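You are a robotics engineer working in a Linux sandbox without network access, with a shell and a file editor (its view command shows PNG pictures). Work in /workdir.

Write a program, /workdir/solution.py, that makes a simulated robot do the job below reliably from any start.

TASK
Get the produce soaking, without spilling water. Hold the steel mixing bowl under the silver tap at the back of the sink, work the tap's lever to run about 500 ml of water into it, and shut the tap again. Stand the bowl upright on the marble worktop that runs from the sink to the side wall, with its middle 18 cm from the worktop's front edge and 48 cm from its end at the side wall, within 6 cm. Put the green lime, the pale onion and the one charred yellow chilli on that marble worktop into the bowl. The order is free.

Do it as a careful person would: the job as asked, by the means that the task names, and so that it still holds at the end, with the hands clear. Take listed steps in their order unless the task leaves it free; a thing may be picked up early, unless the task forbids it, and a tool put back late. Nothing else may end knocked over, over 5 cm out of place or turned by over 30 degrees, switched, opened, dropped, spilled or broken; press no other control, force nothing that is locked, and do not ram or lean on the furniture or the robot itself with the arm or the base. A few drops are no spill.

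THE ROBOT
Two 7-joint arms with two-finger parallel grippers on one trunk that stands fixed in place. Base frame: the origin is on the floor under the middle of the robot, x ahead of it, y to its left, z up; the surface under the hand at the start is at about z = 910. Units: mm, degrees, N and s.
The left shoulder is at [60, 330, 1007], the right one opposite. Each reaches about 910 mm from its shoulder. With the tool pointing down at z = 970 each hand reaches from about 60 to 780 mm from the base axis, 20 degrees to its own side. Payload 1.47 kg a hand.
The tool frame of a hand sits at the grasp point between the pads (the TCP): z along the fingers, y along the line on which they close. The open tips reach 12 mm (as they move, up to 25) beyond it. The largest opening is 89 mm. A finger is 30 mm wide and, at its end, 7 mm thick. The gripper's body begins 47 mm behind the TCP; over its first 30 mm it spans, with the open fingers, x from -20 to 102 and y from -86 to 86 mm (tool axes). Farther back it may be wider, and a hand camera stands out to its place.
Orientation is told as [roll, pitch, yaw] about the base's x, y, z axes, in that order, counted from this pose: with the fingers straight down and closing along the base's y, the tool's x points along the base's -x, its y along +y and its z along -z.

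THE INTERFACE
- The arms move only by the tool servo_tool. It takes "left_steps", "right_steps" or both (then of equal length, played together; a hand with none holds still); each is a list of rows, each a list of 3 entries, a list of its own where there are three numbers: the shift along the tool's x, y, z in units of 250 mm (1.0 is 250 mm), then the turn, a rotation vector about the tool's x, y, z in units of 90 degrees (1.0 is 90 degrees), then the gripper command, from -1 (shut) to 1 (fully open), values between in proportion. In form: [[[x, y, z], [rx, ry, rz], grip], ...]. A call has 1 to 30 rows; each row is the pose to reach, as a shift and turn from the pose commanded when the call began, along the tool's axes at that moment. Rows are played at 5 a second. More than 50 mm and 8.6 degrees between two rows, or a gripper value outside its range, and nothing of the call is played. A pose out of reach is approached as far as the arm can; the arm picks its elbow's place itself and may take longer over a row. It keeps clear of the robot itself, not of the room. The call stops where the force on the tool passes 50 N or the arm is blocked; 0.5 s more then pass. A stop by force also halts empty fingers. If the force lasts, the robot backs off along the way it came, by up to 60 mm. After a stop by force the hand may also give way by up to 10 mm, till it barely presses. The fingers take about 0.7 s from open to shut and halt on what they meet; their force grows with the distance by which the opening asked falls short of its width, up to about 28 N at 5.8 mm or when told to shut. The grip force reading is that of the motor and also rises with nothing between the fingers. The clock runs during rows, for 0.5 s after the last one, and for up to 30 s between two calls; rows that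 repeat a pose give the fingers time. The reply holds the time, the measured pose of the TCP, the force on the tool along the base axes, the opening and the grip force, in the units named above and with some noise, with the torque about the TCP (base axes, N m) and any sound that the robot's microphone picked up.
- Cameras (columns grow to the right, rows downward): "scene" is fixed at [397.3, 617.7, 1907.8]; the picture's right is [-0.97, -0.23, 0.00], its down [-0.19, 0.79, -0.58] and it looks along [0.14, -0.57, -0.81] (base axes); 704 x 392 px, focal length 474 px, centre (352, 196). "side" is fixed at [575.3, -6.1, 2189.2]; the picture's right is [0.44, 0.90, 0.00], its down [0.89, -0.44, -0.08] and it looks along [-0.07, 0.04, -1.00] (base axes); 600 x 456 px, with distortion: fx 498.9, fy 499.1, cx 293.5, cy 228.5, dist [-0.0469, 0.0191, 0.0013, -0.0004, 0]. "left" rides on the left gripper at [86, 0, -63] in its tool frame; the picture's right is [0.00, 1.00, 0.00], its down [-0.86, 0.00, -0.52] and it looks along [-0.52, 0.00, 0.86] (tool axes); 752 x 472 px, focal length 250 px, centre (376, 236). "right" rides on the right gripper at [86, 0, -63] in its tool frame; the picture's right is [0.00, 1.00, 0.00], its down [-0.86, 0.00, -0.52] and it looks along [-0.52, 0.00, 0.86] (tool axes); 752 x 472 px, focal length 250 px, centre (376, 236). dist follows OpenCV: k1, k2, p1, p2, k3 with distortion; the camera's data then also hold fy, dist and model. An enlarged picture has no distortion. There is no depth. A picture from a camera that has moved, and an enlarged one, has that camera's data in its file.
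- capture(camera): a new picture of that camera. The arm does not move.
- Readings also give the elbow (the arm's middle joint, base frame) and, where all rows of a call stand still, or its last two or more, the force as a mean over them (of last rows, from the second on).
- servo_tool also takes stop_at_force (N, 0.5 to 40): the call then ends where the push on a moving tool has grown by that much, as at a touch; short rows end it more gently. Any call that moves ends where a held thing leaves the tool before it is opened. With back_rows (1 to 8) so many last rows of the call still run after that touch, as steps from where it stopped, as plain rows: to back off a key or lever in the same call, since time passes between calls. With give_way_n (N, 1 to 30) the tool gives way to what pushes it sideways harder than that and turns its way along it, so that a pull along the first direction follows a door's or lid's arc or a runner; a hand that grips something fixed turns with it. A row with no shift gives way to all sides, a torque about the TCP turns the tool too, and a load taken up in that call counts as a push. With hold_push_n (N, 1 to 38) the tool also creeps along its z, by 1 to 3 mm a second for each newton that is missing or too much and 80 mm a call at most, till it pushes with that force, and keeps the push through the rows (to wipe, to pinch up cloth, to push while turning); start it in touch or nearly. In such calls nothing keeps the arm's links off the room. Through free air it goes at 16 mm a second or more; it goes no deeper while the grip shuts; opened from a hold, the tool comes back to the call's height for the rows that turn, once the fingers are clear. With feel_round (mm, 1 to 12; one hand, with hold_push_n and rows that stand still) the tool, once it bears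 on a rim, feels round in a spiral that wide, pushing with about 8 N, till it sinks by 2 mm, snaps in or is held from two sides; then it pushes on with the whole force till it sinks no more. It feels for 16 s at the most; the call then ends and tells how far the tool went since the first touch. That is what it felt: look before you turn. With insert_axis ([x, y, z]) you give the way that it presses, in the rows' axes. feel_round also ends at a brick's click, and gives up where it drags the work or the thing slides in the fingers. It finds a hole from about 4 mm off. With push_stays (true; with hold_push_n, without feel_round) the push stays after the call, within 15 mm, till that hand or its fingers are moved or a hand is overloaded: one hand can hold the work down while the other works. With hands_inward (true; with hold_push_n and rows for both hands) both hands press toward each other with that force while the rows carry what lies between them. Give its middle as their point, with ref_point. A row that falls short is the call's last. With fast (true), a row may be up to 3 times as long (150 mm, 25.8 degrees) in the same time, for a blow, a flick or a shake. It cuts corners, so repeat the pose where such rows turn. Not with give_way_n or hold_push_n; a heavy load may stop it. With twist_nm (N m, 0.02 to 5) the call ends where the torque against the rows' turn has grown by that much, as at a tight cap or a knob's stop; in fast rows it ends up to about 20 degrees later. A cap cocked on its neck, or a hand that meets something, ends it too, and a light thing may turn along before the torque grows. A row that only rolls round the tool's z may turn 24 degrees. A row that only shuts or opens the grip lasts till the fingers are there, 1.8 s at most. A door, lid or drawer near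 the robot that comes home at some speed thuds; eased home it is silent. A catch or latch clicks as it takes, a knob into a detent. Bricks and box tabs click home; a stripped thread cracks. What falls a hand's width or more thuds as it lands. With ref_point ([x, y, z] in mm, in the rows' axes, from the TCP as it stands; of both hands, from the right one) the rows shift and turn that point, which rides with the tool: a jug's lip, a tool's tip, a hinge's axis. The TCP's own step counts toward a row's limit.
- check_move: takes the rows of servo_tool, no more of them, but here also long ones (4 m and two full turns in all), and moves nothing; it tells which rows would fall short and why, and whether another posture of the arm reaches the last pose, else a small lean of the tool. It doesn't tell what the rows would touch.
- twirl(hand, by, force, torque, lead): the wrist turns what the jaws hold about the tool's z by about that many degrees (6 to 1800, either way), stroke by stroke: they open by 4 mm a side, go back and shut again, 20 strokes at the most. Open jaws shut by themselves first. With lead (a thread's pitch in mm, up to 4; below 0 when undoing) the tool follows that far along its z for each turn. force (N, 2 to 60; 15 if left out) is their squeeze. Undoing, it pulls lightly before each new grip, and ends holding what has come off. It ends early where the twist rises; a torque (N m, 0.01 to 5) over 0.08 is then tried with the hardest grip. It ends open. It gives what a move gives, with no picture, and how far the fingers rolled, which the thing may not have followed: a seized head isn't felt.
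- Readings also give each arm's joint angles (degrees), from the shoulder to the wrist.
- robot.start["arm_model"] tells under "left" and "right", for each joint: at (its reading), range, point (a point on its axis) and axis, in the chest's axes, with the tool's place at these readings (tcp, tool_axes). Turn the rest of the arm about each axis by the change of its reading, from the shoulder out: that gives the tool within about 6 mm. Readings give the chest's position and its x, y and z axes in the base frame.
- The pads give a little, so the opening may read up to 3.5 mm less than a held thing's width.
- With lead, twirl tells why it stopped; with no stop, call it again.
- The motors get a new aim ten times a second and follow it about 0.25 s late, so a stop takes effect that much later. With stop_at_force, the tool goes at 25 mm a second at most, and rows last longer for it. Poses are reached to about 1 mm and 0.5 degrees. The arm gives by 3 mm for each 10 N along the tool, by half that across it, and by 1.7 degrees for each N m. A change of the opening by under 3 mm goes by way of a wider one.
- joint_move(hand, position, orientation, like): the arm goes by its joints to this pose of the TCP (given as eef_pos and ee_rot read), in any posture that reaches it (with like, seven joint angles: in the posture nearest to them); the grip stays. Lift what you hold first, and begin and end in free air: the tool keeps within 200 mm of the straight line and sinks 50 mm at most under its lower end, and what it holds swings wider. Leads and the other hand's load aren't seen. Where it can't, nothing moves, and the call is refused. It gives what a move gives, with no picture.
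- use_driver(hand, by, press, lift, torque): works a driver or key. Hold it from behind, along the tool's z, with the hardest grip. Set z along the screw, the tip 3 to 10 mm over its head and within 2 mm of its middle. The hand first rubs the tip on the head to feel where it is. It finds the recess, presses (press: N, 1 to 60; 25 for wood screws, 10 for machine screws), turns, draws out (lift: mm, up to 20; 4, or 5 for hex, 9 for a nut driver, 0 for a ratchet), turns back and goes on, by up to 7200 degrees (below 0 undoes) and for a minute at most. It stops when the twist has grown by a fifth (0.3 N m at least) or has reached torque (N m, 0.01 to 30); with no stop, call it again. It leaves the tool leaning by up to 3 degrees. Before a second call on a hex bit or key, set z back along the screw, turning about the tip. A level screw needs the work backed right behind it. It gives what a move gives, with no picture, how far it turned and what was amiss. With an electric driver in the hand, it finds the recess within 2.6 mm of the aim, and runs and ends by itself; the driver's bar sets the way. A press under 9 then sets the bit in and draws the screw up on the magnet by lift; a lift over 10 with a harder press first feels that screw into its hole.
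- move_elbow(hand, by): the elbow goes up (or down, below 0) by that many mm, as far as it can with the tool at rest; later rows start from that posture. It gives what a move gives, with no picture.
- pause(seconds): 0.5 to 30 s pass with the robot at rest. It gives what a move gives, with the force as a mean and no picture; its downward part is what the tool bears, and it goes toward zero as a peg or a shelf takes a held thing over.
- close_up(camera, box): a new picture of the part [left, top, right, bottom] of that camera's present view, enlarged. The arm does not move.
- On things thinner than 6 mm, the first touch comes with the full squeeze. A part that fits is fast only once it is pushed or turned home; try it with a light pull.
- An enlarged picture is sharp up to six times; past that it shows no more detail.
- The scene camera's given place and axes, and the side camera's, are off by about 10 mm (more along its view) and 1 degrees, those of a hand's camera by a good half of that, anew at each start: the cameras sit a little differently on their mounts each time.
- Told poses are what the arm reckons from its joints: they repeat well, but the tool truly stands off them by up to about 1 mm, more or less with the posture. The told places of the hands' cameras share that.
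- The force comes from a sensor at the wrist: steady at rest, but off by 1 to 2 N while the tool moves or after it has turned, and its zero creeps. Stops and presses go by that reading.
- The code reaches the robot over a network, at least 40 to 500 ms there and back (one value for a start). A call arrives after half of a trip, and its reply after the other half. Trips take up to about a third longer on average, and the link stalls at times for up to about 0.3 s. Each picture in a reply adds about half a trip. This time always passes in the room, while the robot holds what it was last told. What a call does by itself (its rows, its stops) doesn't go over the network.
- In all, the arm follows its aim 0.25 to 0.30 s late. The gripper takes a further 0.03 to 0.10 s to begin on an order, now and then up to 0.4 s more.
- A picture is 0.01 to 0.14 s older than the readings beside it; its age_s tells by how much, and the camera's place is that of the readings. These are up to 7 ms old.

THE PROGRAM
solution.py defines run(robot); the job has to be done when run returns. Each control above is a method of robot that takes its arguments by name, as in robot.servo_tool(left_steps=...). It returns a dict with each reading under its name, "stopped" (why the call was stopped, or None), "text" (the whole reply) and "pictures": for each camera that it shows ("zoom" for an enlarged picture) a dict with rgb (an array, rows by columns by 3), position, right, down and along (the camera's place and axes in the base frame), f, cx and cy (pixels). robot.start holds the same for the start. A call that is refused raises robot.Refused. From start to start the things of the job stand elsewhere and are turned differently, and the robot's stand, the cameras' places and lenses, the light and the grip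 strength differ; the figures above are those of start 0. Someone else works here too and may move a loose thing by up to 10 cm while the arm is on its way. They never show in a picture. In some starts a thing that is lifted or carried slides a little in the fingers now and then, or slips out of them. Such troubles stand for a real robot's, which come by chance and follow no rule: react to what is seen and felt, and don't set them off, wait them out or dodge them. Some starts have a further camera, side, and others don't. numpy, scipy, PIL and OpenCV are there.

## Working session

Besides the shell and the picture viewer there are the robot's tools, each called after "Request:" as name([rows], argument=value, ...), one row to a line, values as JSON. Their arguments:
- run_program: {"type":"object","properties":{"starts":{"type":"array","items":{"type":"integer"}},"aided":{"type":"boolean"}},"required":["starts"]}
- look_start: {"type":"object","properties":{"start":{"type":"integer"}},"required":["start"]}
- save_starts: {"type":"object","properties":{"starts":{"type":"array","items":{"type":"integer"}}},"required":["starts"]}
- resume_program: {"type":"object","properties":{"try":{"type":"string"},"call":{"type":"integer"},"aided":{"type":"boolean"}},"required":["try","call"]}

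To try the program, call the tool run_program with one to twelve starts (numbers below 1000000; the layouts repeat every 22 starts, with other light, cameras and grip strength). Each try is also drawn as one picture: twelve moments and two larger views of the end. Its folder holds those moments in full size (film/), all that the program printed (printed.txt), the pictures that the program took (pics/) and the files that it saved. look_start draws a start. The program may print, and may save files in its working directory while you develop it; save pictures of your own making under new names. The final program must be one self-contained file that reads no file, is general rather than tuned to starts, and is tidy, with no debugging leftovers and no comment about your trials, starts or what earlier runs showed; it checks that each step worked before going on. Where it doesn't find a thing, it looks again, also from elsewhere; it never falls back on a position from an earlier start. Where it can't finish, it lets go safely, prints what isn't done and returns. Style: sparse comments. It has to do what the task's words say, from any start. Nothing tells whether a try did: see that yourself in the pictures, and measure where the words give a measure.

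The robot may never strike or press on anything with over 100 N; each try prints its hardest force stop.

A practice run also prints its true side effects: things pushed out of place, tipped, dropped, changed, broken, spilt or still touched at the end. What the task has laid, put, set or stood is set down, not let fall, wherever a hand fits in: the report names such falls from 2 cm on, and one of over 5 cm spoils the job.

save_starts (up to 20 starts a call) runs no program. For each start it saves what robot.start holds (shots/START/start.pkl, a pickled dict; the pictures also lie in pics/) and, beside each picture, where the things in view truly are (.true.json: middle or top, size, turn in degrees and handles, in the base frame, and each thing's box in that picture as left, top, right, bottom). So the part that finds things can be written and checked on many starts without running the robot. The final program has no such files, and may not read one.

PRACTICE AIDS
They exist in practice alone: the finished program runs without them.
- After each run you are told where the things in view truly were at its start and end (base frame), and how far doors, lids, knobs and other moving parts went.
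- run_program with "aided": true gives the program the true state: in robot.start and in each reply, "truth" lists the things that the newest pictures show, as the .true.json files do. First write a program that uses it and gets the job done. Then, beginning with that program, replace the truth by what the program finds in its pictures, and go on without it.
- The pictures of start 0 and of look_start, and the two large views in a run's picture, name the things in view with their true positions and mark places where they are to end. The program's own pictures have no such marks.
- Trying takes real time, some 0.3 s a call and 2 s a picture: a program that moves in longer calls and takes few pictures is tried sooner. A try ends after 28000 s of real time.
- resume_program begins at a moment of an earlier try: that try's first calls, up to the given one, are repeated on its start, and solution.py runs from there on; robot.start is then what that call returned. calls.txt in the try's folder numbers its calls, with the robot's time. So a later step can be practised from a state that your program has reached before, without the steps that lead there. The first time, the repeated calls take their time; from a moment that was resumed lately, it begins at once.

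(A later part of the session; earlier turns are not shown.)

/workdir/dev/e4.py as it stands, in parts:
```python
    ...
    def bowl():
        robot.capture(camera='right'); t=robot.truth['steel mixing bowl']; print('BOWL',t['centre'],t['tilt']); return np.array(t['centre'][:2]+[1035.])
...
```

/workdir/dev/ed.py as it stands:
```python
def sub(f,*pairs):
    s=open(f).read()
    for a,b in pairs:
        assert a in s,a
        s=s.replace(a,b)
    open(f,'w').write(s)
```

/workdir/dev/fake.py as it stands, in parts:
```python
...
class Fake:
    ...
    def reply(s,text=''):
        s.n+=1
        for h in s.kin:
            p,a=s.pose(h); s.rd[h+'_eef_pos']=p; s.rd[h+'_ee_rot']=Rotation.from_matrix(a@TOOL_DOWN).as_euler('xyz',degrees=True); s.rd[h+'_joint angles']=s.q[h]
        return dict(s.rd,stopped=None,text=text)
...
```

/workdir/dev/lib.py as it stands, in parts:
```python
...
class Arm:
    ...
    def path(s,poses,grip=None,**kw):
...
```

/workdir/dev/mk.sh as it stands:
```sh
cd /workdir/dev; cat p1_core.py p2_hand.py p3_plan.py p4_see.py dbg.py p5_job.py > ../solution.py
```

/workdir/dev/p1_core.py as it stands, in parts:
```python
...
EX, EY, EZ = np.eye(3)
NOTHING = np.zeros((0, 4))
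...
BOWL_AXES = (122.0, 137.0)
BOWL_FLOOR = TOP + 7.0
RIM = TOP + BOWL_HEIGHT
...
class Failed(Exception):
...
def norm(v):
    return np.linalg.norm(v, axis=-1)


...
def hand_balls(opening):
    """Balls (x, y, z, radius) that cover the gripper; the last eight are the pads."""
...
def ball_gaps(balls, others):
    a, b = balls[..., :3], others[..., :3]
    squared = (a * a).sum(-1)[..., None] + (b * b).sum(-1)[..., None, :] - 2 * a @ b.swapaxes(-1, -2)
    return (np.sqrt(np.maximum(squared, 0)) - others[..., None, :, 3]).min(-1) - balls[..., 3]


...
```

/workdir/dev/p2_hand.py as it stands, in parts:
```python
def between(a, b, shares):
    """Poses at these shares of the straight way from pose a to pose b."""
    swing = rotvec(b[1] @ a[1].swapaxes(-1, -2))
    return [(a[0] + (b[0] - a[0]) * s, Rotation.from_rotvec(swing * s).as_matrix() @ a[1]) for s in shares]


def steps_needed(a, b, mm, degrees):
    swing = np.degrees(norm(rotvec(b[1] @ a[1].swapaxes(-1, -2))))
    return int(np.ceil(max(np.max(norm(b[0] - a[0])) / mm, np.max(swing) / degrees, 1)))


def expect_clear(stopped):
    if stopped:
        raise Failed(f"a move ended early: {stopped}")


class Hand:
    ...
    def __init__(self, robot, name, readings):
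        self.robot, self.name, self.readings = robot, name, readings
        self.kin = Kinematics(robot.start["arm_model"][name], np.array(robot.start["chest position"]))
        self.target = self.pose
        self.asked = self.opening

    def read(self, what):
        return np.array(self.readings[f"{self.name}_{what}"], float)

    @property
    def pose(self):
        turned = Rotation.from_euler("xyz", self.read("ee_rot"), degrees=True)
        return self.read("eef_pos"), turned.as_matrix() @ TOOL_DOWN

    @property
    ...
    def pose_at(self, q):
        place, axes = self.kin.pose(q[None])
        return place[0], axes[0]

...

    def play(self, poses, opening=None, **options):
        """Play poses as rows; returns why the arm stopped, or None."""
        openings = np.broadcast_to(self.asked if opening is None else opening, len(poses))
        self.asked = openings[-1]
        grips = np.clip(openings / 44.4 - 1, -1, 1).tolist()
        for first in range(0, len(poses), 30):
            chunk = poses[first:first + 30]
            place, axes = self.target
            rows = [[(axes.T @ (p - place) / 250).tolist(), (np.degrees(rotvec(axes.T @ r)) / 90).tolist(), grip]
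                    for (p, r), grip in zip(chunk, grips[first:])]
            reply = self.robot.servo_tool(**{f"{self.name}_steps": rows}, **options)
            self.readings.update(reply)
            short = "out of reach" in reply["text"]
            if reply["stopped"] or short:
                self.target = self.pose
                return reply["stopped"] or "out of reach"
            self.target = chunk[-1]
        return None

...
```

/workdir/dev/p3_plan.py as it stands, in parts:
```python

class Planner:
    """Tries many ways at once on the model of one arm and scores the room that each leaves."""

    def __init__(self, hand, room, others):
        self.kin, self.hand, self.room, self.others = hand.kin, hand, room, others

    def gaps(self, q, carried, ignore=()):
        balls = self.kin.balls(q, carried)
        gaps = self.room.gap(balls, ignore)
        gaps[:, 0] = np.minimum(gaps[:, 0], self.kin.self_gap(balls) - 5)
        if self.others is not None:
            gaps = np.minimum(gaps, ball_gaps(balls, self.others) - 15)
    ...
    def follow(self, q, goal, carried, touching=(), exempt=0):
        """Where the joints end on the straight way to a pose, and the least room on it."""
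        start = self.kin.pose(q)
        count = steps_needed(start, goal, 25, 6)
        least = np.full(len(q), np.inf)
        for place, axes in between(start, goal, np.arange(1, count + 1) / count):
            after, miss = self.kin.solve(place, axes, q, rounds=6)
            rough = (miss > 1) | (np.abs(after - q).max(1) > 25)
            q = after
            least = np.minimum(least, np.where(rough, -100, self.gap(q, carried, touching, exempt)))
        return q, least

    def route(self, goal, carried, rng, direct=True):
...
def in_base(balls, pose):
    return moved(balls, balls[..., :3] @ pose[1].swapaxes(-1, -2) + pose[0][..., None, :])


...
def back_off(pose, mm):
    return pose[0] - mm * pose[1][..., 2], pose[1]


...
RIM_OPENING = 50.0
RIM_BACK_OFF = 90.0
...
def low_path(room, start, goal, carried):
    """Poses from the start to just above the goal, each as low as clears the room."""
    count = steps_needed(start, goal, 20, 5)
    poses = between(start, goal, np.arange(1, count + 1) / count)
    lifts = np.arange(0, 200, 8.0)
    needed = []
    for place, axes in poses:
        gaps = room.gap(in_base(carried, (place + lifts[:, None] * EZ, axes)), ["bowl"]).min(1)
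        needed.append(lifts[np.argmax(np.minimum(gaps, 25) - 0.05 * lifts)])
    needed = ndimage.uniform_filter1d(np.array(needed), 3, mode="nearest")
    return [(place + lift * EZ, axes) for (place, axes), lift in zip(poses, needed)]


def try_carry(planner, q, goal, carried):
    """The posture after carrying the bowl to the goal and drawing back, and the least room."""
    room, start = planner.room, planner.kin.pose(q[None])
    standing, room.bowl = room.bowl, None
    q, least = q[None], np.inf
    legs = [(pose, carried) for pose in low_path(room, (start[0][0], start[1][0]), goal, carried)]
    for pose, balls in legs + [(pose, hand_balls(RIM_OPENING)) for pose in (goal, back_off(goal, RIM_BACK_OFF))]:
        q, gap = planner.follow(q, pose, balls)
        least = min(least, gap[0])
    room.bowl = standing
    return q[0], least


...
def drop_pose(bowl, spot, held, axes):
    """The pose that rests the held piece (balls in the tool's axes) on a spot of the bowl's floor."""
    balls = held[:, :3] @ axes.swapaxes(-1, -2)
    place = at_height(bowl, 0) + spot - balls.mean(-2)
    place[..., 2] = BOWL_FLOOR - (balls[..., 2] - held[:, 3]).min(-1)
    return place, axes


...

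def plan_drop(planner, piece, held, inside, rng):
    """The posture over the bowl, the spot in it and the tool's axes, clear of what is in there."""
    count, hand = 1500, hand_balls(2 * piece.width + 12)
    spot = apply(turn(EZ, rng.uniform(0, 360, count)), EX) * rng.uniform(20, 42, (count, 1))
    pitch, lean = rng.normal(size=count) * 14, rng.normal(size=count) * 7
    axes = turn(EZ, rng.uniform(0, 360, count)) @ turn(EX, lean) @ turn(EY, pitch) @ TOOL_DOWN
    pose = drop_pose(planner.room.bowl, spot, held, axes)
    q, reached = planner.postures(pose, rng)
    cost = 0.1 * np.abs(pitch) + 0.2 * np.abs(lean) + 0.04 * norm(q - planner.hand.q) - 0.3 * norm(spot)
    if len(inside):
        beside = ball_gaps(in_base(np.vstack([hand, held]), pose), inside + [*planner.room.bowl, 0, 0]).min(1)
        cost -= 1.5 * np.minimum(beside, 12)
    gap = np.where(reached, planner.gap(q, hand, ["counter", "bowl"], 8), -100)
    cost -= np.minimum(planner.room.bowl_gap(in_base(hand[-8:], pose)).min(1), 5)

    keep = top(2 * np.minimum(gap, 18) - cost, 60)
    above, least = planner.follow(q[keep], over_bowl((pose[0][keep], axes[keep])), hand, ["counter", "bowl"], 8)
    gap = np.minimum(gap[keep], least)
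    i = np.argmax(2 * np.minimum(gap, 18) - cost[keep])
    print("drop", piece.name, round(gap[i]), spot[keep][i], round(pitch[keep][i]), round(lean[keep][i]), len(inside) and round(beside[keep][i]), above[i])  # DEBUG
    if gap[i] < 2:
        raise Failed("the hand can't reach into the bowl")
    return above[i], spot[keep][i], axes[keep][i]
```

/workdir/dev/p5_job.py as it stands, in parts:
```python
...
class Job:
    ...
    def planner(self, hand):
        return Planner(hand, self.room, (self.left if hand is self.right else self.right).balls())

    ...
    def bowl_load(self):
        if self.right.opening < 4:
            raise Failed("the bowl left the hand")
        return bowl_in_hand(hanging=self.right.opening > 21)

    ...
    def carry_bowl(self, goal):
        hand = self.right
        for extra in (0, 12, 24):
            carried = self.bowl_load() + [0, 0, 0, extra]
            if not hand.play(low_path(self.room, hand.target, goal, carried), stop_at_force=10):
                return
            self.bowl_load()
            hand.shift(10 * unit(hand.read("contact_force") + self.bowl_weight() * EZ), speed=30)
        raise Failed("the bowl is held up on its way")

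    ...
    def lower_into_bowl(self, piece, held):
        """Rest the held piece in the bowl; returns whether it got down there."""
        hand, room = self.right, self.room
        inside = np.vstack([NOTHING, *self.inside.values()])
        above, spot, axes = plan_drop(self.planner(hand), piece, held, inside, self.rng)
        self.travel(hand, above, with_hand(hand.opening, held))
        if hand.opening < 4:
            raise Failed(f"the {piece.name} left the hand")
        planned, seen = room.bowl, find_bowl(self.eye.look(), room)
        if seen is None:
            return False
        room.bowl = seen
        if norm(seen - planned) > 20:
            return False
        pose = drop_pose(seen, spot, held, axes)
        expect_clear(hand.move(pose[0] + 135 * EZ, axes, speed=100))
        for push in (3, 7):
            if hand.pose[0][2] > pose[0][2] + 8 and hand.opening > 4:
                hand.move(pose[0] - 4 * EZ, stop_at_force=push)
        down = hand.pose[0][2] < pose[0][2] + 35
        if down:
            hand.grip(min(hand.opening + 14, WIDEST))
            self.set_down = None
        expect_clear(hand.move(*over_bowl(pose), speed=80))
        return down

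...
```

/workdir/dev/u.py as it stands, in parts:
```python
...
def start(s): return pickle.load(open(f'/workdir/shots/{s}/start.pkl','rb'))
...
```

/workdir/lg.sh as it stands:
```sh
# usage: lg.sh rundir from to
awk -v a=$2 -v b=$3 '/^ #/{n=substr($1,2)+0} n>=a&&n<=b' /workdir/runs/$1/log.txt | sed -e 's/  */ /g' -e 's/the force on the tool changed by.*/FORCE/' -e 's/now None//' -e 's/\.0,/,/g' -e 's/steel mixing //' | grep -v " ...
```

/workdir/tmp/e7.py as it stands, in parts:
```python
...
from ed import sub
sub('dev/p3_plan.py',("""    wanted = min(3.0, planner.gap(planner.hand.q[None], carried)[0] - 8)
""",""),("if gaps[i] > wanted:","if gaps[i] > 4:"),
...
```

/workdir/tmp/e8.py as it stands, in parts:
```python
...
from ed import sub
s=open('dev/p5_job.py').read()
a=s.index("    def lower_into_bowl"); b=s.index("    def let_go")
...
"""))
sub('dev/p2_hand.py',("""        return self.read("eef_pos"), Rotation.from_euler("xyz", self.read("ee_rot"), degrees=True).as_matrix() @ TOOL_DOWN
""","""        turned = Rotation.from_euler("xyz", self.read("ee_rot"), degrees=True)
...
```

View /workdir/tmp/v.png

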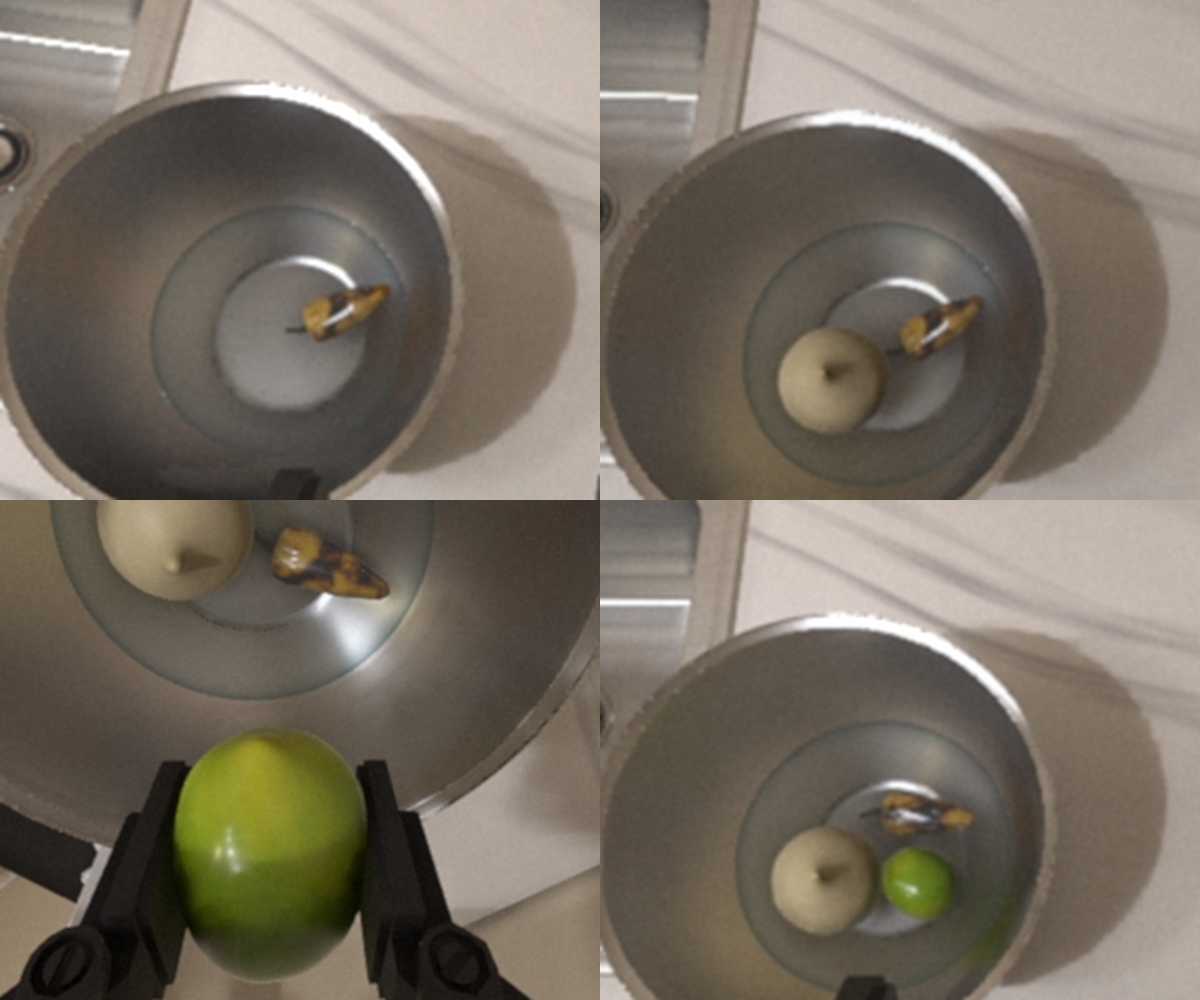

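```bash
cd /workdir && cat dev/ed.py && cp -r dev /tmp/dev_024 && python3 - <<'E'
import sys; sys.path.insert(0,'dev')
from ed import sub
sub('dev/p3_plan.py',
("""            least = np.minimum(least, np.where(rough, -100, self.gap(q, carried, touching, exempt)))
        return q, least
""","""            gap = np.minimum(self.gap(q, carried, touching, exempt), shoulder_margin(q))
            least = np.minimum(least, np.where(rough, -100, gap))
        return q, least

    def along(self, q, poses, carried):
        \"\"\"Where one posture ends after these poses, and the least room on the way.\"\"\"
        least = np.inf
        for pose in poses:
            (q,), (gap,) = self.follow(q[None], pose, carried)
            least = min(least, gap)
        return q, least
"""),
("""

class Planner:
""","""

def shoulder_margin(q):
    \"\"\"Degrees to spare from the singular posture at which the elbow may swing round either way.\"\"\"
    return np.hypot(q[:, 1], np.abs(q[:, 2]) - 90) - 22


class Planner:
"""),
("""    q, least = q[None], np.inf
    legs = [(pose, carried) for pose in low_path(room, (start[0][0], start[1][0]), goal, carried)]
    for pose, balls in legs + [(pose, hand_balls(RIM_OPENING)) for pose in (goal, back_off(goal, RIM_BACK_OFF))]:
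        q, gap = planner.follow(q, pose, balls)
        least = min(least, gap[0])
    room.bowl = standing
    return q[0], least
""","""    q, carrying = planner.along(q, low_path(room, planner.hand.pose_at(q), goal, carried), carried)
    q, leaving = planner.along(q, [goal, back_off(goal, RIM_BACK_OFF)], hand_balls(RIM_OPENING))
    room.bowl = standing
    return q, min(carrying, leaving)
"""),
("""    room, start = planner.room, planner.kin.pose(q[None])
""","""    room = planner.room
"""),
("""    return [(place + lift * EZ, axes) for (place, axes), lift in zip(poses, needed)]
""","""    path = [start]
    for (place, axes), lift in zip(poses, needed):
        path += way(path[-1], (place + lift * EZ, axes), 45, 8)
    return path[1:]
"""),
("""    count = steps_needed(start, goal, 20, 5)
    poses = between(start, goal, np.arange(1, count + 1) / count)
""","""    poses = way(start, goal, 20, 5)
"""),
("""        start = self.kin.pose(q)
        count = steps_needed(start, goal, 25, 6)
        least = np.full(len(q), np.inf)
        for place, axes in between(start, goal, np.arange(1, count + 1) / count):
""","""        least = np.full(len(q), np.inf)
        for place, axes in way(self.kin.pose(q), goal, 25, 6):
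"""),
("""    gap = np.where(reached, planner.gap(q, hand, ["counter", "bowl"], 8), -100)
""","""    if planner.room.produce:
        cost -= 0.8 * spare_floor(in_base(held, pose) - [*planner.room.bowl, 0, 0], inside)
    gap = np.where(reached, planner.gap(q, hand, ["counter", "bowl"], 8), -100)
"""),
("""def plan_drop(""","""def spare_floor(added, inside):
    \"\"\"The most room that stays on the bowl's floor for a further piece; balls count from its middle.\"\"\"
    spots = np.array([[42 * np.cos(a), 42 * np.sin(a), BOWL_FLOOR + 25, 0] for a in np.radians(np.arange(0, 360, 15))])
    gaps = ball_gaps(spots, added)
    return (np.minimum(gaps, ball_gaps(spots, inside)) if len(inside) else gaps).max(-1)


def plan_drop("""),
)
s=open('dev/p3_plan.py').read().replace('way(','straight_way(').replace('straight_straight','straight')
open('dev/p3_plan.py','w').write(s)
sub('dev/p2_hand.py',
("""def expect_clear""","""def straight_way(a, b, mm, degrees):
    count = steps_needed(a, b, mm, degrees)
    return between(a, b, np.arange(1, count + 1) / count)


def expect_clear"""))
E
grep -n "way(" dev/p3_plan.py; nproc; for i in 0 1 2 3; do V=1 python3 dev/fake.py "range($i*8,$i*8+8)" > tmp/f$i.txt & done; wait; cat tmp/f?.txt | grep -E "^[0-9]+ (ok|FAIL)|Setback|CRASH" | cut -c1-20 | tr '\n' ';'; cat tmp/f?.txt | grep "^drop" | sed 's/\[[^]]*\]//g' | awk '{print $2,$NF}' | paste - - - | tr '\n' ';'
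```

```text
def sub(f,*pairs):
    s=open(f).read()
    for a,b in pairs:
        assert a in s,a
        s=s.replace(a,b)
    open(f,'w').write(s)
63:        for place, axes in straight_way(self.kin.pose(q), goal, 25, 6):
207:    poses = straight_way(start, goal, 20, 5)
216:        path += straight_way(path[-1], (place + lift * EZ, axes), 45, 8)
2
0 ok 70 17s [ 320. -;1 ok 71 14s [ 320. -;2 ok 70 14s [ 320. -;3 ok 70 13s [ 270. -;4 ok 72 15s [ 370. -;5 ok 72 16s [ 370. -;6 ok 70 14s [ 320. -;7 ok 70 15s [ 320. -;8 ok 70 17s [ 320. -;9 ok 71 15s [ 370. -;10 ok 72 15s [ 370. ;11 ok 70 13s [ 270. ;12 ok 71 15s [ 320. ;13 ok 72 15s [ 370. ;14 ok 70 13s [ 370. ;15 ok 72 16s [ 320. ;16 ok 71 17s [ 320. ;17 ok 72 17s [ 370. ;18 ok 70 13s [ 320. ;19 ok 69 12s [ 320. ;20 ok 70 15s [ 320. ;21 ok 71 13s [ 370. ;22 ok 70 14s [ 320. ;23 ok 70 15s [ 320. ;24 ok 72 17s [ 320. ;25 ok 70 15s [ 270. ;26 ok 70 13s [ 320. ;27 ok 70 13s [ 320. ;28 ok 72 17s [ 370. ;29 ok 68 13s [ 220. ;30 ok 71 14s [ 320. ;31 ok 70 15s [ 370. ;chilli 0	lime 6	onion -8;chilli 0	lime 19	onion 2;chilli 0	lime 5	onion -3;chilli 0	lime 6	onion -8;chilli 0	lime 4	onion 9;chilli 0	lime 10	onion -4;chilli 0	onion 11	lime -8;lime 0	chilli 8	onion -5;chilli 0	lime 18	onion 0;chilli 0	lime 19	onion 2;lime 0	chilli 12	onion -12;lime 0	chilli 13	onion -6;chilli 0	lime 20	onion 1;chilli 0	lime 18	onion 5;chilli 0	lime 11	onion -9;lime 0	chilli 7	onion -8;chilli 0	onion 15	lime -1;chilli 0	onion 12	lime -8;lime 0	chilli 8	onion -1;chilli 0	lime 6	onion -8;chilli 0	onion 24	lime -4;chilli 0	lime 11	onion -5;lime 0	chilli 14	onion -7;chilli 0	lime 33	onion -3;chilli 0	lime 23	onion 3;chilli 0	onion 15	lime 2;chilli 0	onion 11	lime -9;lime 0	chilli 13	onion -8;onion 0	chilli 5	lime -13;lime 0	chilli 13	onion -9;chilli 0	lime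 18	onion 2;chilli 0	lime 9	onion -4;
```

```bash
cd /workdir && python3 - <<'E'
import sys; sys.path.insert(0,'dev')
from ed import sub
sub('dev/p3_plan.py',
("""    place[..., 2] = BOWL_FLOOR - (balls[..., 2] - held[:, 3]).min(-1)
    return place, axes
""","""    out, radius = norm((place[..., None, :] + balls)[..., :2] - bowl), held[:, 3]
    depth = (BOWL_AXES[1] - radius - 2) * np.sqrt(np.maximum(1 - (out / (BOWL_AXES[0] - radius - 2)) ** 2, 0))
    place[..., 2] = (np.maximum(BOWL_FLOOR + radius, RIM - depth) - balls[..., 2]).max(-1)
    return place, axes
"""),
("on a spot of the bowl's floor.","on a spot in the bowl."),
("rng.uniform(20, 42, (count, 1))","rng.uniform(25, 54, (count, 1))"),
("count, hand = 1500, hand_balls(2 * piece.width + 12)","count, hand = 3000, hand_balls(2 * piece.width + 12)"),
("0.04 * norm(q - planner.hand.q) - 0.3 * norm(spot)","0.03 * norm(q - planner.hand.q) + 0.8 * pose[0][:, 2]"),
("42 * np.cos(a), 42 * np.sin(a)","46 * np.cos(a), 46 * np.sin(a)"),
)
sub('dev/p5_job.py',("for push in (3, 7):","for push in (3, 7, 7):"),
("""            carried = self.bowl_load() + [0, 0, 0, extra]
            if not hand.play(low_path(self.room, hand.target, goal, carried), stop_at_force=10):
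                return
            self.bowl_load()
""","""            path = low_path(self.room, hand.target, goal, self.bowl_load() + [0, 0, 0, extra])
            for first in range(0, len(path), 6):
                leg = path[first:first + 6]
                if self.planner(hand).along(hand.q, leg, NOTHING)[1] < -4:
                    raise Failed("the arm has no room to carry the bowl on")
                if hand.play(leg, stop_at_force=10):
                    break
            else:
                return
            self.bowl_load()
"""))
E
for i in 0 1; do V=1 python3 dev/fake.py "range($i*16,$i*16+16)" > tmp/f$i.txt & done; wait; cat tmp/f[01].txt | grep -E "^[0-9]+ (ok|FAIL)|Setback|CRASH" | cut -c1-14 | tr '\n' ';'; cat tmp/f[01].txt | grep "^drop" | sed 's/\[[^]]*\]//g' | awk '{print $2,"g"$3,$NF}' | paste - - - | tr '\n' ';'
```

```text
0 ok 77 17s [ ;1 ok 77 14s [ ;2 ok 75 14s [ ;3 ok 76 14s [ ;4 ok 78 15s [ ;5 ok 77 14s [ ;6 ok 76 12s [ ;7 ok 76 13s [ ;8 ok 76 14s [ ;9 ok 78 15s [ ;10 ok 78 17s [;11 ok 78 13s [;12 ok 78 15s [;13 ok 77 14s [;14 ok 77 13s [;15 ok 77 13s [;16 ok 77 15s [;17 ok 78 16s [;18 ok 76 15s [;19 ok 75 13s [;20 ok 76 16s [;21 ok 77 13s [;22 ok 76 13s [;23 ok 75 13s [;24 ok 77 13s [;25 ok 77 15s [;26 ok 75 15s [;27 ok 75 13s [;28 ok 78 18s [;29 ok 75 14s [;30 ok 74 14s [;31 ok 77 14s [;chilli g23 0	lime g26 26	onion g15 13;chilli g20 0	lime g26 13	onion g19 9;chilli g18 0	lime g20 17	onion g19 2;chilli g21 0	lime g20 19	onion g17 5;chilli g20 0	lime g27 14	onion g14 12;chilli g20 0	lime g17 16	onion g15 12;chilli g21 0	onion g23 15	lime g19 8;lime g22 0	chilli g17 10	onion g15 7;chilli g18 0	lime g18 15	onion g19 7;chilli g20 0	lime g20 18	onion g17 11;lime g20 0	chilli g22 14	onion g15 -3;lime g22 0	chilli g20 13	onion g12 14;chilli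 g20 0	lime g20 18	onion g19 11;chilli g20 0	lime g21 16	onion g17 11;chilli g20 0	lime g24 16	onion g16 4;lime g21 0	chilli g21 13	onion g20 14;chilli g20 0	onion g20 15	lime g18 1;chilli g20 0	onion g14 13	lime g20 13;lime g19 0	chilli g26 10	onion g19 -2;chilli g20 0	lime g20 9	onion g23 13;chilli g18 0	onion g20 10	lime g22 -6;chilli g19 0	lime g22 12	onion g20 2;lime g22 0	chilli g19 14	onion g21 0;chilli g21 0	lime g24 9	onion g16 14;chilli g20 0	lime g25 12	onion g23 5;chilli g20 0	onion g19 25	lime g22 2;chilli g21 0	onion g17 19	lime g19 -1;lime g19 0	chilli g21 16	onion g21 -3;onion g19 0	chilli g30 11	lime g20 4;lime g23 0	chilli g21 14	onion g18 -2;chilli g20 0	lime g19 16	onion g17 9;chilli g20 0	lime g23 12	onion g19 6;
```

```bash
cd /workdir && python3 - <<'E'
import sys; sys.path.insert(0,'dev')
from ed import sub
sub('dev/p2_hand.py',
("""    def play(self, poses, opening=None, **options):""","""    def play(self, poses, opening=None, retreating=False, **options):"""),
("""                self.target = self.pose
                return reply["stopped"] or "out of reach"
            self.target = chunk[-1]
        return None
""","""                self.target = self.pose
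                if "blocked (" in reply["text"] and not retreating:
                    self.retreat((place, axes))
                    raise Failed(f"the {self.name} arm touched something")
                return reply["stopped"] or "out of reach"
            self.target = chunk[-1]
        return None

    def retreat(self, origin):
        self.play(straight_way(self.target, origin, 10, 2)[:8], retreating=True)
"""))
E
bash dev/mk.sh && cat >> solution.py <<'E'

shoulder_margin = lambda q: np.full(len(q), 100.0)
E
```

```text
(no output)
```

Request:
run_program(starts=[200001], aided=true)

```text
start 200001: the program ran to its end; ended at 217 s after 129 calls; force stops 0; side effects: spilled 68 ml or g; something was spilt; picture: runs/025_start200001/film.png
truly, at the start (base frame, mm): steel mixing bowl middle [469.0, 3.0, 972.0], turned 1.0 degrees; sink unit worktop top [585.0, -220.0, 910.0], turned -90.0 degrees; roasted chilli middle [333.0, -396.0, 920.0], turned 73.0 degrees; lime middle [481.0, -343.0, 934.0]; onion middle [604.0, -321.0, 949.0], turned -112.0 degrees
truly, at the end (base frame, mm): steel mixing bowl middle [578.0, 439.0, 802.0], turned 110.0 degrees; sink unit worktop top [585.0, -220.0, 910.0], turned -90.0 degrees; roasted chilli middle [333.0, -396.0, 920.0], turned 73.0 degrees; lime middle [481.0, -343.0, 934.0]; onion middle [604.0, -321.0, 949.0], turned -112.0 degrees; tap spout middle [747.0, 368.0, 1182.0], turned to 0.0 degrees (shut 0.0, open 60.0); sponge middle [480.0, 700.0, 926.0]
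truly, parts that move: tap spout turns from 0 (shut) to 60 (open) degrees: 0 at the start, 0 to 0 on the way, 0 at the end; tap lever turns from 0 (shut) to 40 (open) degrees: 0 at the start, 0 to 15.7 on the way, -0 at the end
```

```bash
cd /workdir && bash lg.sh 025_start200001 18 26 240;  bash lg.sh 025_start200001 56 75 300 | grep -v "^round\|^circ"; cat runs/025_start200001/log.txt | grep "Setback\|Not done\|Giving"
```

```text
 #18 servo r t32.5 p [376 -66 991] F [0.16, 0.03, 0.1] T [0.08, -0.07, -0.03] o 15.9 25.9 q [ -4 -35 40 144 32 46 -109]
 #19 servo r t33.7 p [ 380 -63 1007] F [-0.1, -0.1, -3.6] T [-0.21, 0.28, 0.0] o 15.9 25.9 q [ -1 -38 38 146 35 41 -111]
 TRUTH 19 bowl [473, 7, 1000.0] tilt 5 
 #20 servo r t39.5 p [ 440 32 1033] F [0, 0, -2.9] T [-0.27, 0.3, 0.05] o 15.9 25.6 q [ -10 -15 50 127 23 37 -109]
 TRUTH 20 bowl [518, 118, 1027.0] tilt 6 
 #21 servo r t44.9 p [ 500 126 1010] F [-0.2, 0.2, -3.0] T [-0.37, 0.19, -0.01] o 15.6 26.2 q [ -5 19 55 106 -17 35 -90]
 TRUTH 21 bowl [561, 225, 1004.0] tilt 6 
 #22 servo r t51.1 p [559 222 936] F [0, -0.3, -3.0] T [-0.33, 0.15, 0.0] o 15.6 26.2 q [ 16 47 44 77 -30 39 -96]
 TRUTH 22 bowl [602, 330, 930.0] tilt 6 
 #23 servo r t53.4 p [579 253 928] F [-0.2, 0.3, -3.1] T [-0.41, 0.09, -0.02] o 15.6 26.1 q [ 22 56 43 61 -30 46 -102]
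 TRUTH 23 bowl [615, 364, 922.0] tilt 6 
 #24 servo r t54.3 p [579 253 928] F [-0.05, 0.02, -3.31] T [-0.38, 0.11, -0.02] o 15.6 26.2 q [ 22 56 43 62 -30 46 -102]
 #25 servo l t55.5 p [ 384 481 1228] F [5.87, -1.61, 2.05] T [0.1, 0.83, 0.27] o 36.0 0.0 q [-24 -45 -1 125 -1 65 1]
 #26 joint l t58.4 p [ 583 127 1252] F [4.9, -0.7, 3.3] T [0.2, 0.78, -0.22] o 36.0 0.0 q [ 9 -14 10 108 9 38 -10] dq 0
 #56 joint l t98.4 p [ 432 519 1215] F [0.6, -0.2, -0.7] T [0.04, 0.02, 0.03] o 35.7 0.1 q [-24 -35 -2 122 0 58 -1] dq 0
 #57 servo l t100.3 p [ 384 481 1228] F [0.4, -0.3, -0.4] T [0.04, 0.02, 0.02] o 35.7 0.0 q [-24 -45 0 125 -1 65 1]
setdown [ 21. 23. 21. 23. 20. -127. -117. -126.]
 #58 servo r t107.8 p [528 150 976] F [-0.2, -0.1, -8.4] T [-0.89, 0.34, 0.0] o 18.9 25.0 q [ 0 31 52 98 -23 36 -97]
 TRUTH 58 bowl [571, 254, 947.0] tilt 4 
 #59 servo r t113.9 p [ 477 48 1027] F [0, -0.1, -8.6] T [-0.87, 0.43, -0.01] o 18.9 24.5 q [-137 1 177 118 15 38 -120]
 TRUTH 59 bowl [529, 147, 995.0] tilt 5 
Setback: the arm has no room to carry the bowl on
 #60 servo r t114.7 p [ 476 48 1028] F [-0.12, -0.03, -8.43] T [-0.81, 0.4, -0.02] o 18.9 25.4 q [-137 2 176 119 15 37 -120]
setdown [-100. -100. -100. -100. -100. -100. -100. -100.]
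setdown [-100. -100. -100. -100. -100. -100. -100. -100.]
setdown [-100. -100. -100. -100. -100. -100. -100. -100.]
setdown [-100. -100. -100. -100. -100. -100. -100. -100.]
setdown [-100. -100. -100. -100. -100. -100. -100. -100.]
setdown [-100. -100. -100. -100. -100. -100. -100. -100.]
setdown [-100. -100. -100. -100. -100. -100. -100. -100.]
setdown [-100. -100. -100. -100. -100. -100. -100. -100.]
setdown [-100. -100. -100. -100. -100. -100. -100. -100.]
setdown [-100. -100. -100. -100. -100. -100. -100. -100.]
 #61 servo r t121.8 p [ 476 48 1004] F [0.6, 0.5, -5.8] T [-0.57, 0.13, -0.03] o 18.9 24.3 q [-134 0 175 122 17 32 -122] stopped in row 2 (right hand): FORCE
 TRUTH 61 bowl [530, 148, 975.0] tilt 4 
 #62 servo r t123.0 p [ 477 49 1006] F [0.23, 0.68, 0.32] T [-0.06, -0.04, 0.0] o 38.7 0.4 q [-134 0 174 121 17 34 -121]
 TRUTH 62 bowl [528, 151, 973.0] tilt 7 
 #63 servo r t128.5 p [ 456 13 1097] F [0, 0.1, -0.1] T [-0.02, -0.01, -0.01] o 38.7 0.0 q [-118 12 158 117 7 47 -114] heard: thud
 TRUTH 63 bowl [578, 439, 802.0] tilt 0 
view [ 0. -0. 0.] 76 [ -2.4 -53.3 17.1 121.4 8. 68.7 7.9]
 #64 joint r t131.4 p [428 -9 975] F [-1.1, 0.1, -1.0] T [0.02, -0.14, -0.01] o 38.7 0.1 q [-54 -6 93 116 8 60 -52] dq 0
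 #65 joint r t133.5 p [ 436 -155 1238] F [-1.1, -0.5, -2.5] T [0.07, -0.37, 0.04] o 38.7 0.1 q [ -5 -42 24 122 7 56 12] dq 0
 #66 servo r t134.8 p [ 360 -192 1275] F [-0.7, -0.5, -2.7] T [0.07, -0.34, 0.04] o 38.7 0.1 q [ -2 -53 17 121 7 69 9]
 #67 capture right
view [-1. 2. -1.] 71 [ -9.7 -22.3 11.9 103.4 2.9 55.8 2. ]
 #68 joint r t137.1 p [ 550 -288 1294] F [-0.7, -0.9, -2.6] T [0.1, -0.34, 0.09] o 38.7 0.1 q [ -9 -22 11 103 2 56 2] dq 0
 #69 capture right
view [-0. 0. -0.] 71 [ -4.1 -81.3 1.4 149.5 -2.2 68.4 2.5]
 #70 joint r t139.9 p [ 382 -400 1119] F [-0.8, -0.4, -2.9] T [-0.01, -0.37, 0.05] o 38.7 0.1 q [ -5 -64 -6 156 -6 45 -2] dq 0
 #71 servo r t141.3 p [ 291 -349 1176] F [-1.1, -0.5, -2.9] T [0, -0.4, 0.07] o 38.7 0.1 q [ -4 -81 2 150 -2 68 3]
 #72 capture right
view [-0. 0. 0.] 71 [ 33.1 -4.9 4.1 96.1 -21.4 50.9 22.7]
 #73 joint r t144.0 p [ 460 -317 1194] F [-0.8, -0.5, -2.9] T [-0.01, -0.29, 0.06] o 38.7 0.0 q [ 7 -32 1 118 -13 70 4] dq 0
 #74 joint r t145.4 p [ 555 -17 1236] F [-1.4, -0.7, -2.2] T [0.13, -0.36, 0.04] o 38.7 0.0 q [ 31 -5 6 96 -21 51 22] dq 1
 #75 capture right
view [ 0. -0. 0.] 55 [ 18.4 -7.1 -2.4 109.2 -32.9 36.3 27.6]
Setback: the arm has no room to carry the bowl on
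Setback: the bowl isn't to be seen on the worktop
Setback: the bowl isn't to be seen on the worktop
Setback: the bowl isn't to be seen on the worktop
Setback: the bowl isn't to be seen on the worktop
Not done: the chilli isn't seen in the bowl
Not done: the lime isn't seen in the bowl
Not done: the onion isn't seen in the bowl
Not done: the bowl isn't in its place
```

```bash
cd /workdir && bash dev/mk.sh && tail -3 solution.py
```

```text
        print(f"Giving up: {trouble}")
    for item in job.left_to_do():
        print(f"Not done: {item}")
```

Request:
run_program(starts=[200001,420012,860041,7013], aided=true)

```text
start 200001: the program ran to its end; ended at 256 s after 129 calls; force stops 0; side effects: none; picture: runs/026_start200001/film.png
truly, at the start (base frame, mm): steel mixing bowl middle [469.0, 3.0, 972.0], turned 1.0 degrees; sink unit worktop top [585.0, -220.0, 910.0], turned -90.0 degrees; roasted chilli middle [333.0, -396.0, 920.0], turned 73.0 degrees; lime middle [481.0, -343.0, 934.0]; onion middle [604.0, -321.0, 949.0], turned -112.0 degrees
truly, at the end (base frame, mm): steel mixing bowl middle [457.0, -45.0, 972.0], turned 7.0 degrees; sink unit worktop top [585.0, -220.0, 910.0], turned -90.0 degrees; roasted chilli middle [453.0, -88.0, 924.0], turned 169.0 degrees; lime middle [425.0, -20.0, 938.0]; onion middle [489.0, -50.0, 953.0], turned 35.0 degrees; tap spout middle [747.0, 368.0, 1182.0], turned to 0.0 degrees (shut 0.0, open 60.0); sponge middle [480.0, 700.0, 926.0]
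truly, parts that move: tap spout turns from 0 (shut) to 60 (open) degrees: 0 at the start, 0 to 0 on the way, 0 at the end; tap lever turns from 0 (shut) to 40 (open) degrees: 0 at the start, 0 to 15.4 on the way, -0 at the end

start 420012: the program ran to its end; ended at 244 s after 123 calls; force stops 0; side effects: none; picture: runs/026_start420012/film.png
truly, at the start (base frame, mm): steel mixing bowl middle [443.0, -113.0, 972.0], turned -71.0 degrees; sink unit worktop top [635.0, -270.0, 910.0], turned -90.0 degrees; roasted chilli middle [520.0, -510.0, 920.0], turned -61.0 degrees; lime middle [713.0, -385.0, 934.0]; onion middle [655.0, -495.0, 949.0], turned 61.0 degrees
truly, at the end (base frame, mm): steel mixing bowl middle [504.0, -92.0, 972.0], turned -52.0 degrees; sink unit worktop top [635.0, -270.0, 910.0], turned -90.0 degrees; roasted chilli middle [525.0, -54.0, 926.0], turned -16.0 degrees; lime middle [463.0, -94.0, 938.0]; onion middle [523.0, -124.0, 955.0], turned 121.0 degrees; tap spout middle [797.0, 318.0, 1182.0], turned to 0.0 degrees (shut 0.0, open 60.0)
truly, parts that move: tap spout turns from 0 (shut) to 60 (open) degrees: 0 at the start, 0 to 0 on the way, 0 at the end; tap lever turns from 0 (shut) to 40 (open) degrees: 0 at the start, 0 to 14.7 on the way, -0 at the end

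start 860041: the program ran to its end; ended at 309 s after 133 calls; force stops 0; side effects: none; picture: runs/026_start860041/film.png
truly, at the start (base frame, mm): steel mixing bowl middle [586.0, -80.0, 972.0], turned -90.0 degrees; sink unit worktop top [685.0, -270.0, 910.0], turned -90.0 degrees; roasted chilli middle [477.0, -372.0, 920.0], turned 87.0 degrees; lime middle [671.0, -466.0, 934.0]; onion middle [779.0, -274.0, 949.0], turned 155.0 degrees
truly, at the end (base frame, mm): steel mixing bowl middle [552.0, -90.0, 972.0], turned -95.0 degrees; sink unit worktop top [685.0, -270.0, 910.0], turned -90.0 degrees; roasted chilli middle [518.0, -94.0, 924.0], turned 105.0 degrees; lime middle [585.0, -115.0, 938.0]; onion middle [561.0, -51.0, 955.0], turned 30.0 degrees
truly, parts that move: tap lever turns from 0 (shut) to 40 (open) degrees: 0 at the start, 0 to 15.4 on the way, -0 at the end; tap spout turns from 0 (shut) to 60 (open) degrees: 0 at the start, 0 to 0 on the way, 0 at the end; sink unit cupboard door turns from 0 (shut) to 94 (open) degrees: 0 at the start, 0 to 0 on the way, 0 at the end

start 7013: the program ran to its end; ended at 252 s after 123 calls; force stops 0; side effects: none; picture: runs/026_start7013/film.png
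truly, at the start (base frame, mm): steel mixing bowl middle [586.0, -80.0, 972.0], turned -90.0 degrees; sink unit worktop top [685.0, -269.0, 910.0], turned -90.0 degrees; roasted chilli middle [477.0, -372.0, 920.0], turned 87.0 degrees; lime middle [671.0, -466.0, 934.0]; onion middle [779.0, -274.0, 949.0], turned 155.0 degrees
truly, at the end (base frame, mm): steel mixing bowl middle [554.0, -93.0, 972.0], turned -55.0 degrees; sink unit worktop top [685.0, -269.0, 910.0], turned -90.0 degrees; roasted chilli middle [597.0, -74.0, 926.0], turned 105.0 degrees; lime middle [553.0, -129.0, 938.0]; onion middle [527.0, -63.0, 955.0], turned 137.0 degrees; sponge middle [580.0, 650.0, 926.0]
truly, parts that move: tap lever turns from 0 (shut) to 40 (open) degrees: 0 at the start, 0 to 15.1 on the way, -0 at the end; tap spout turns from 0 (shut) to 60 (open) degrees: 0 at the start, 0 to 0 on the way, 0 at the end; sink unit cupboard door turns from 0 (shut) to 94 (open) degrees: 0 at the start, 0 to 0 on the way, 0 at the end
```

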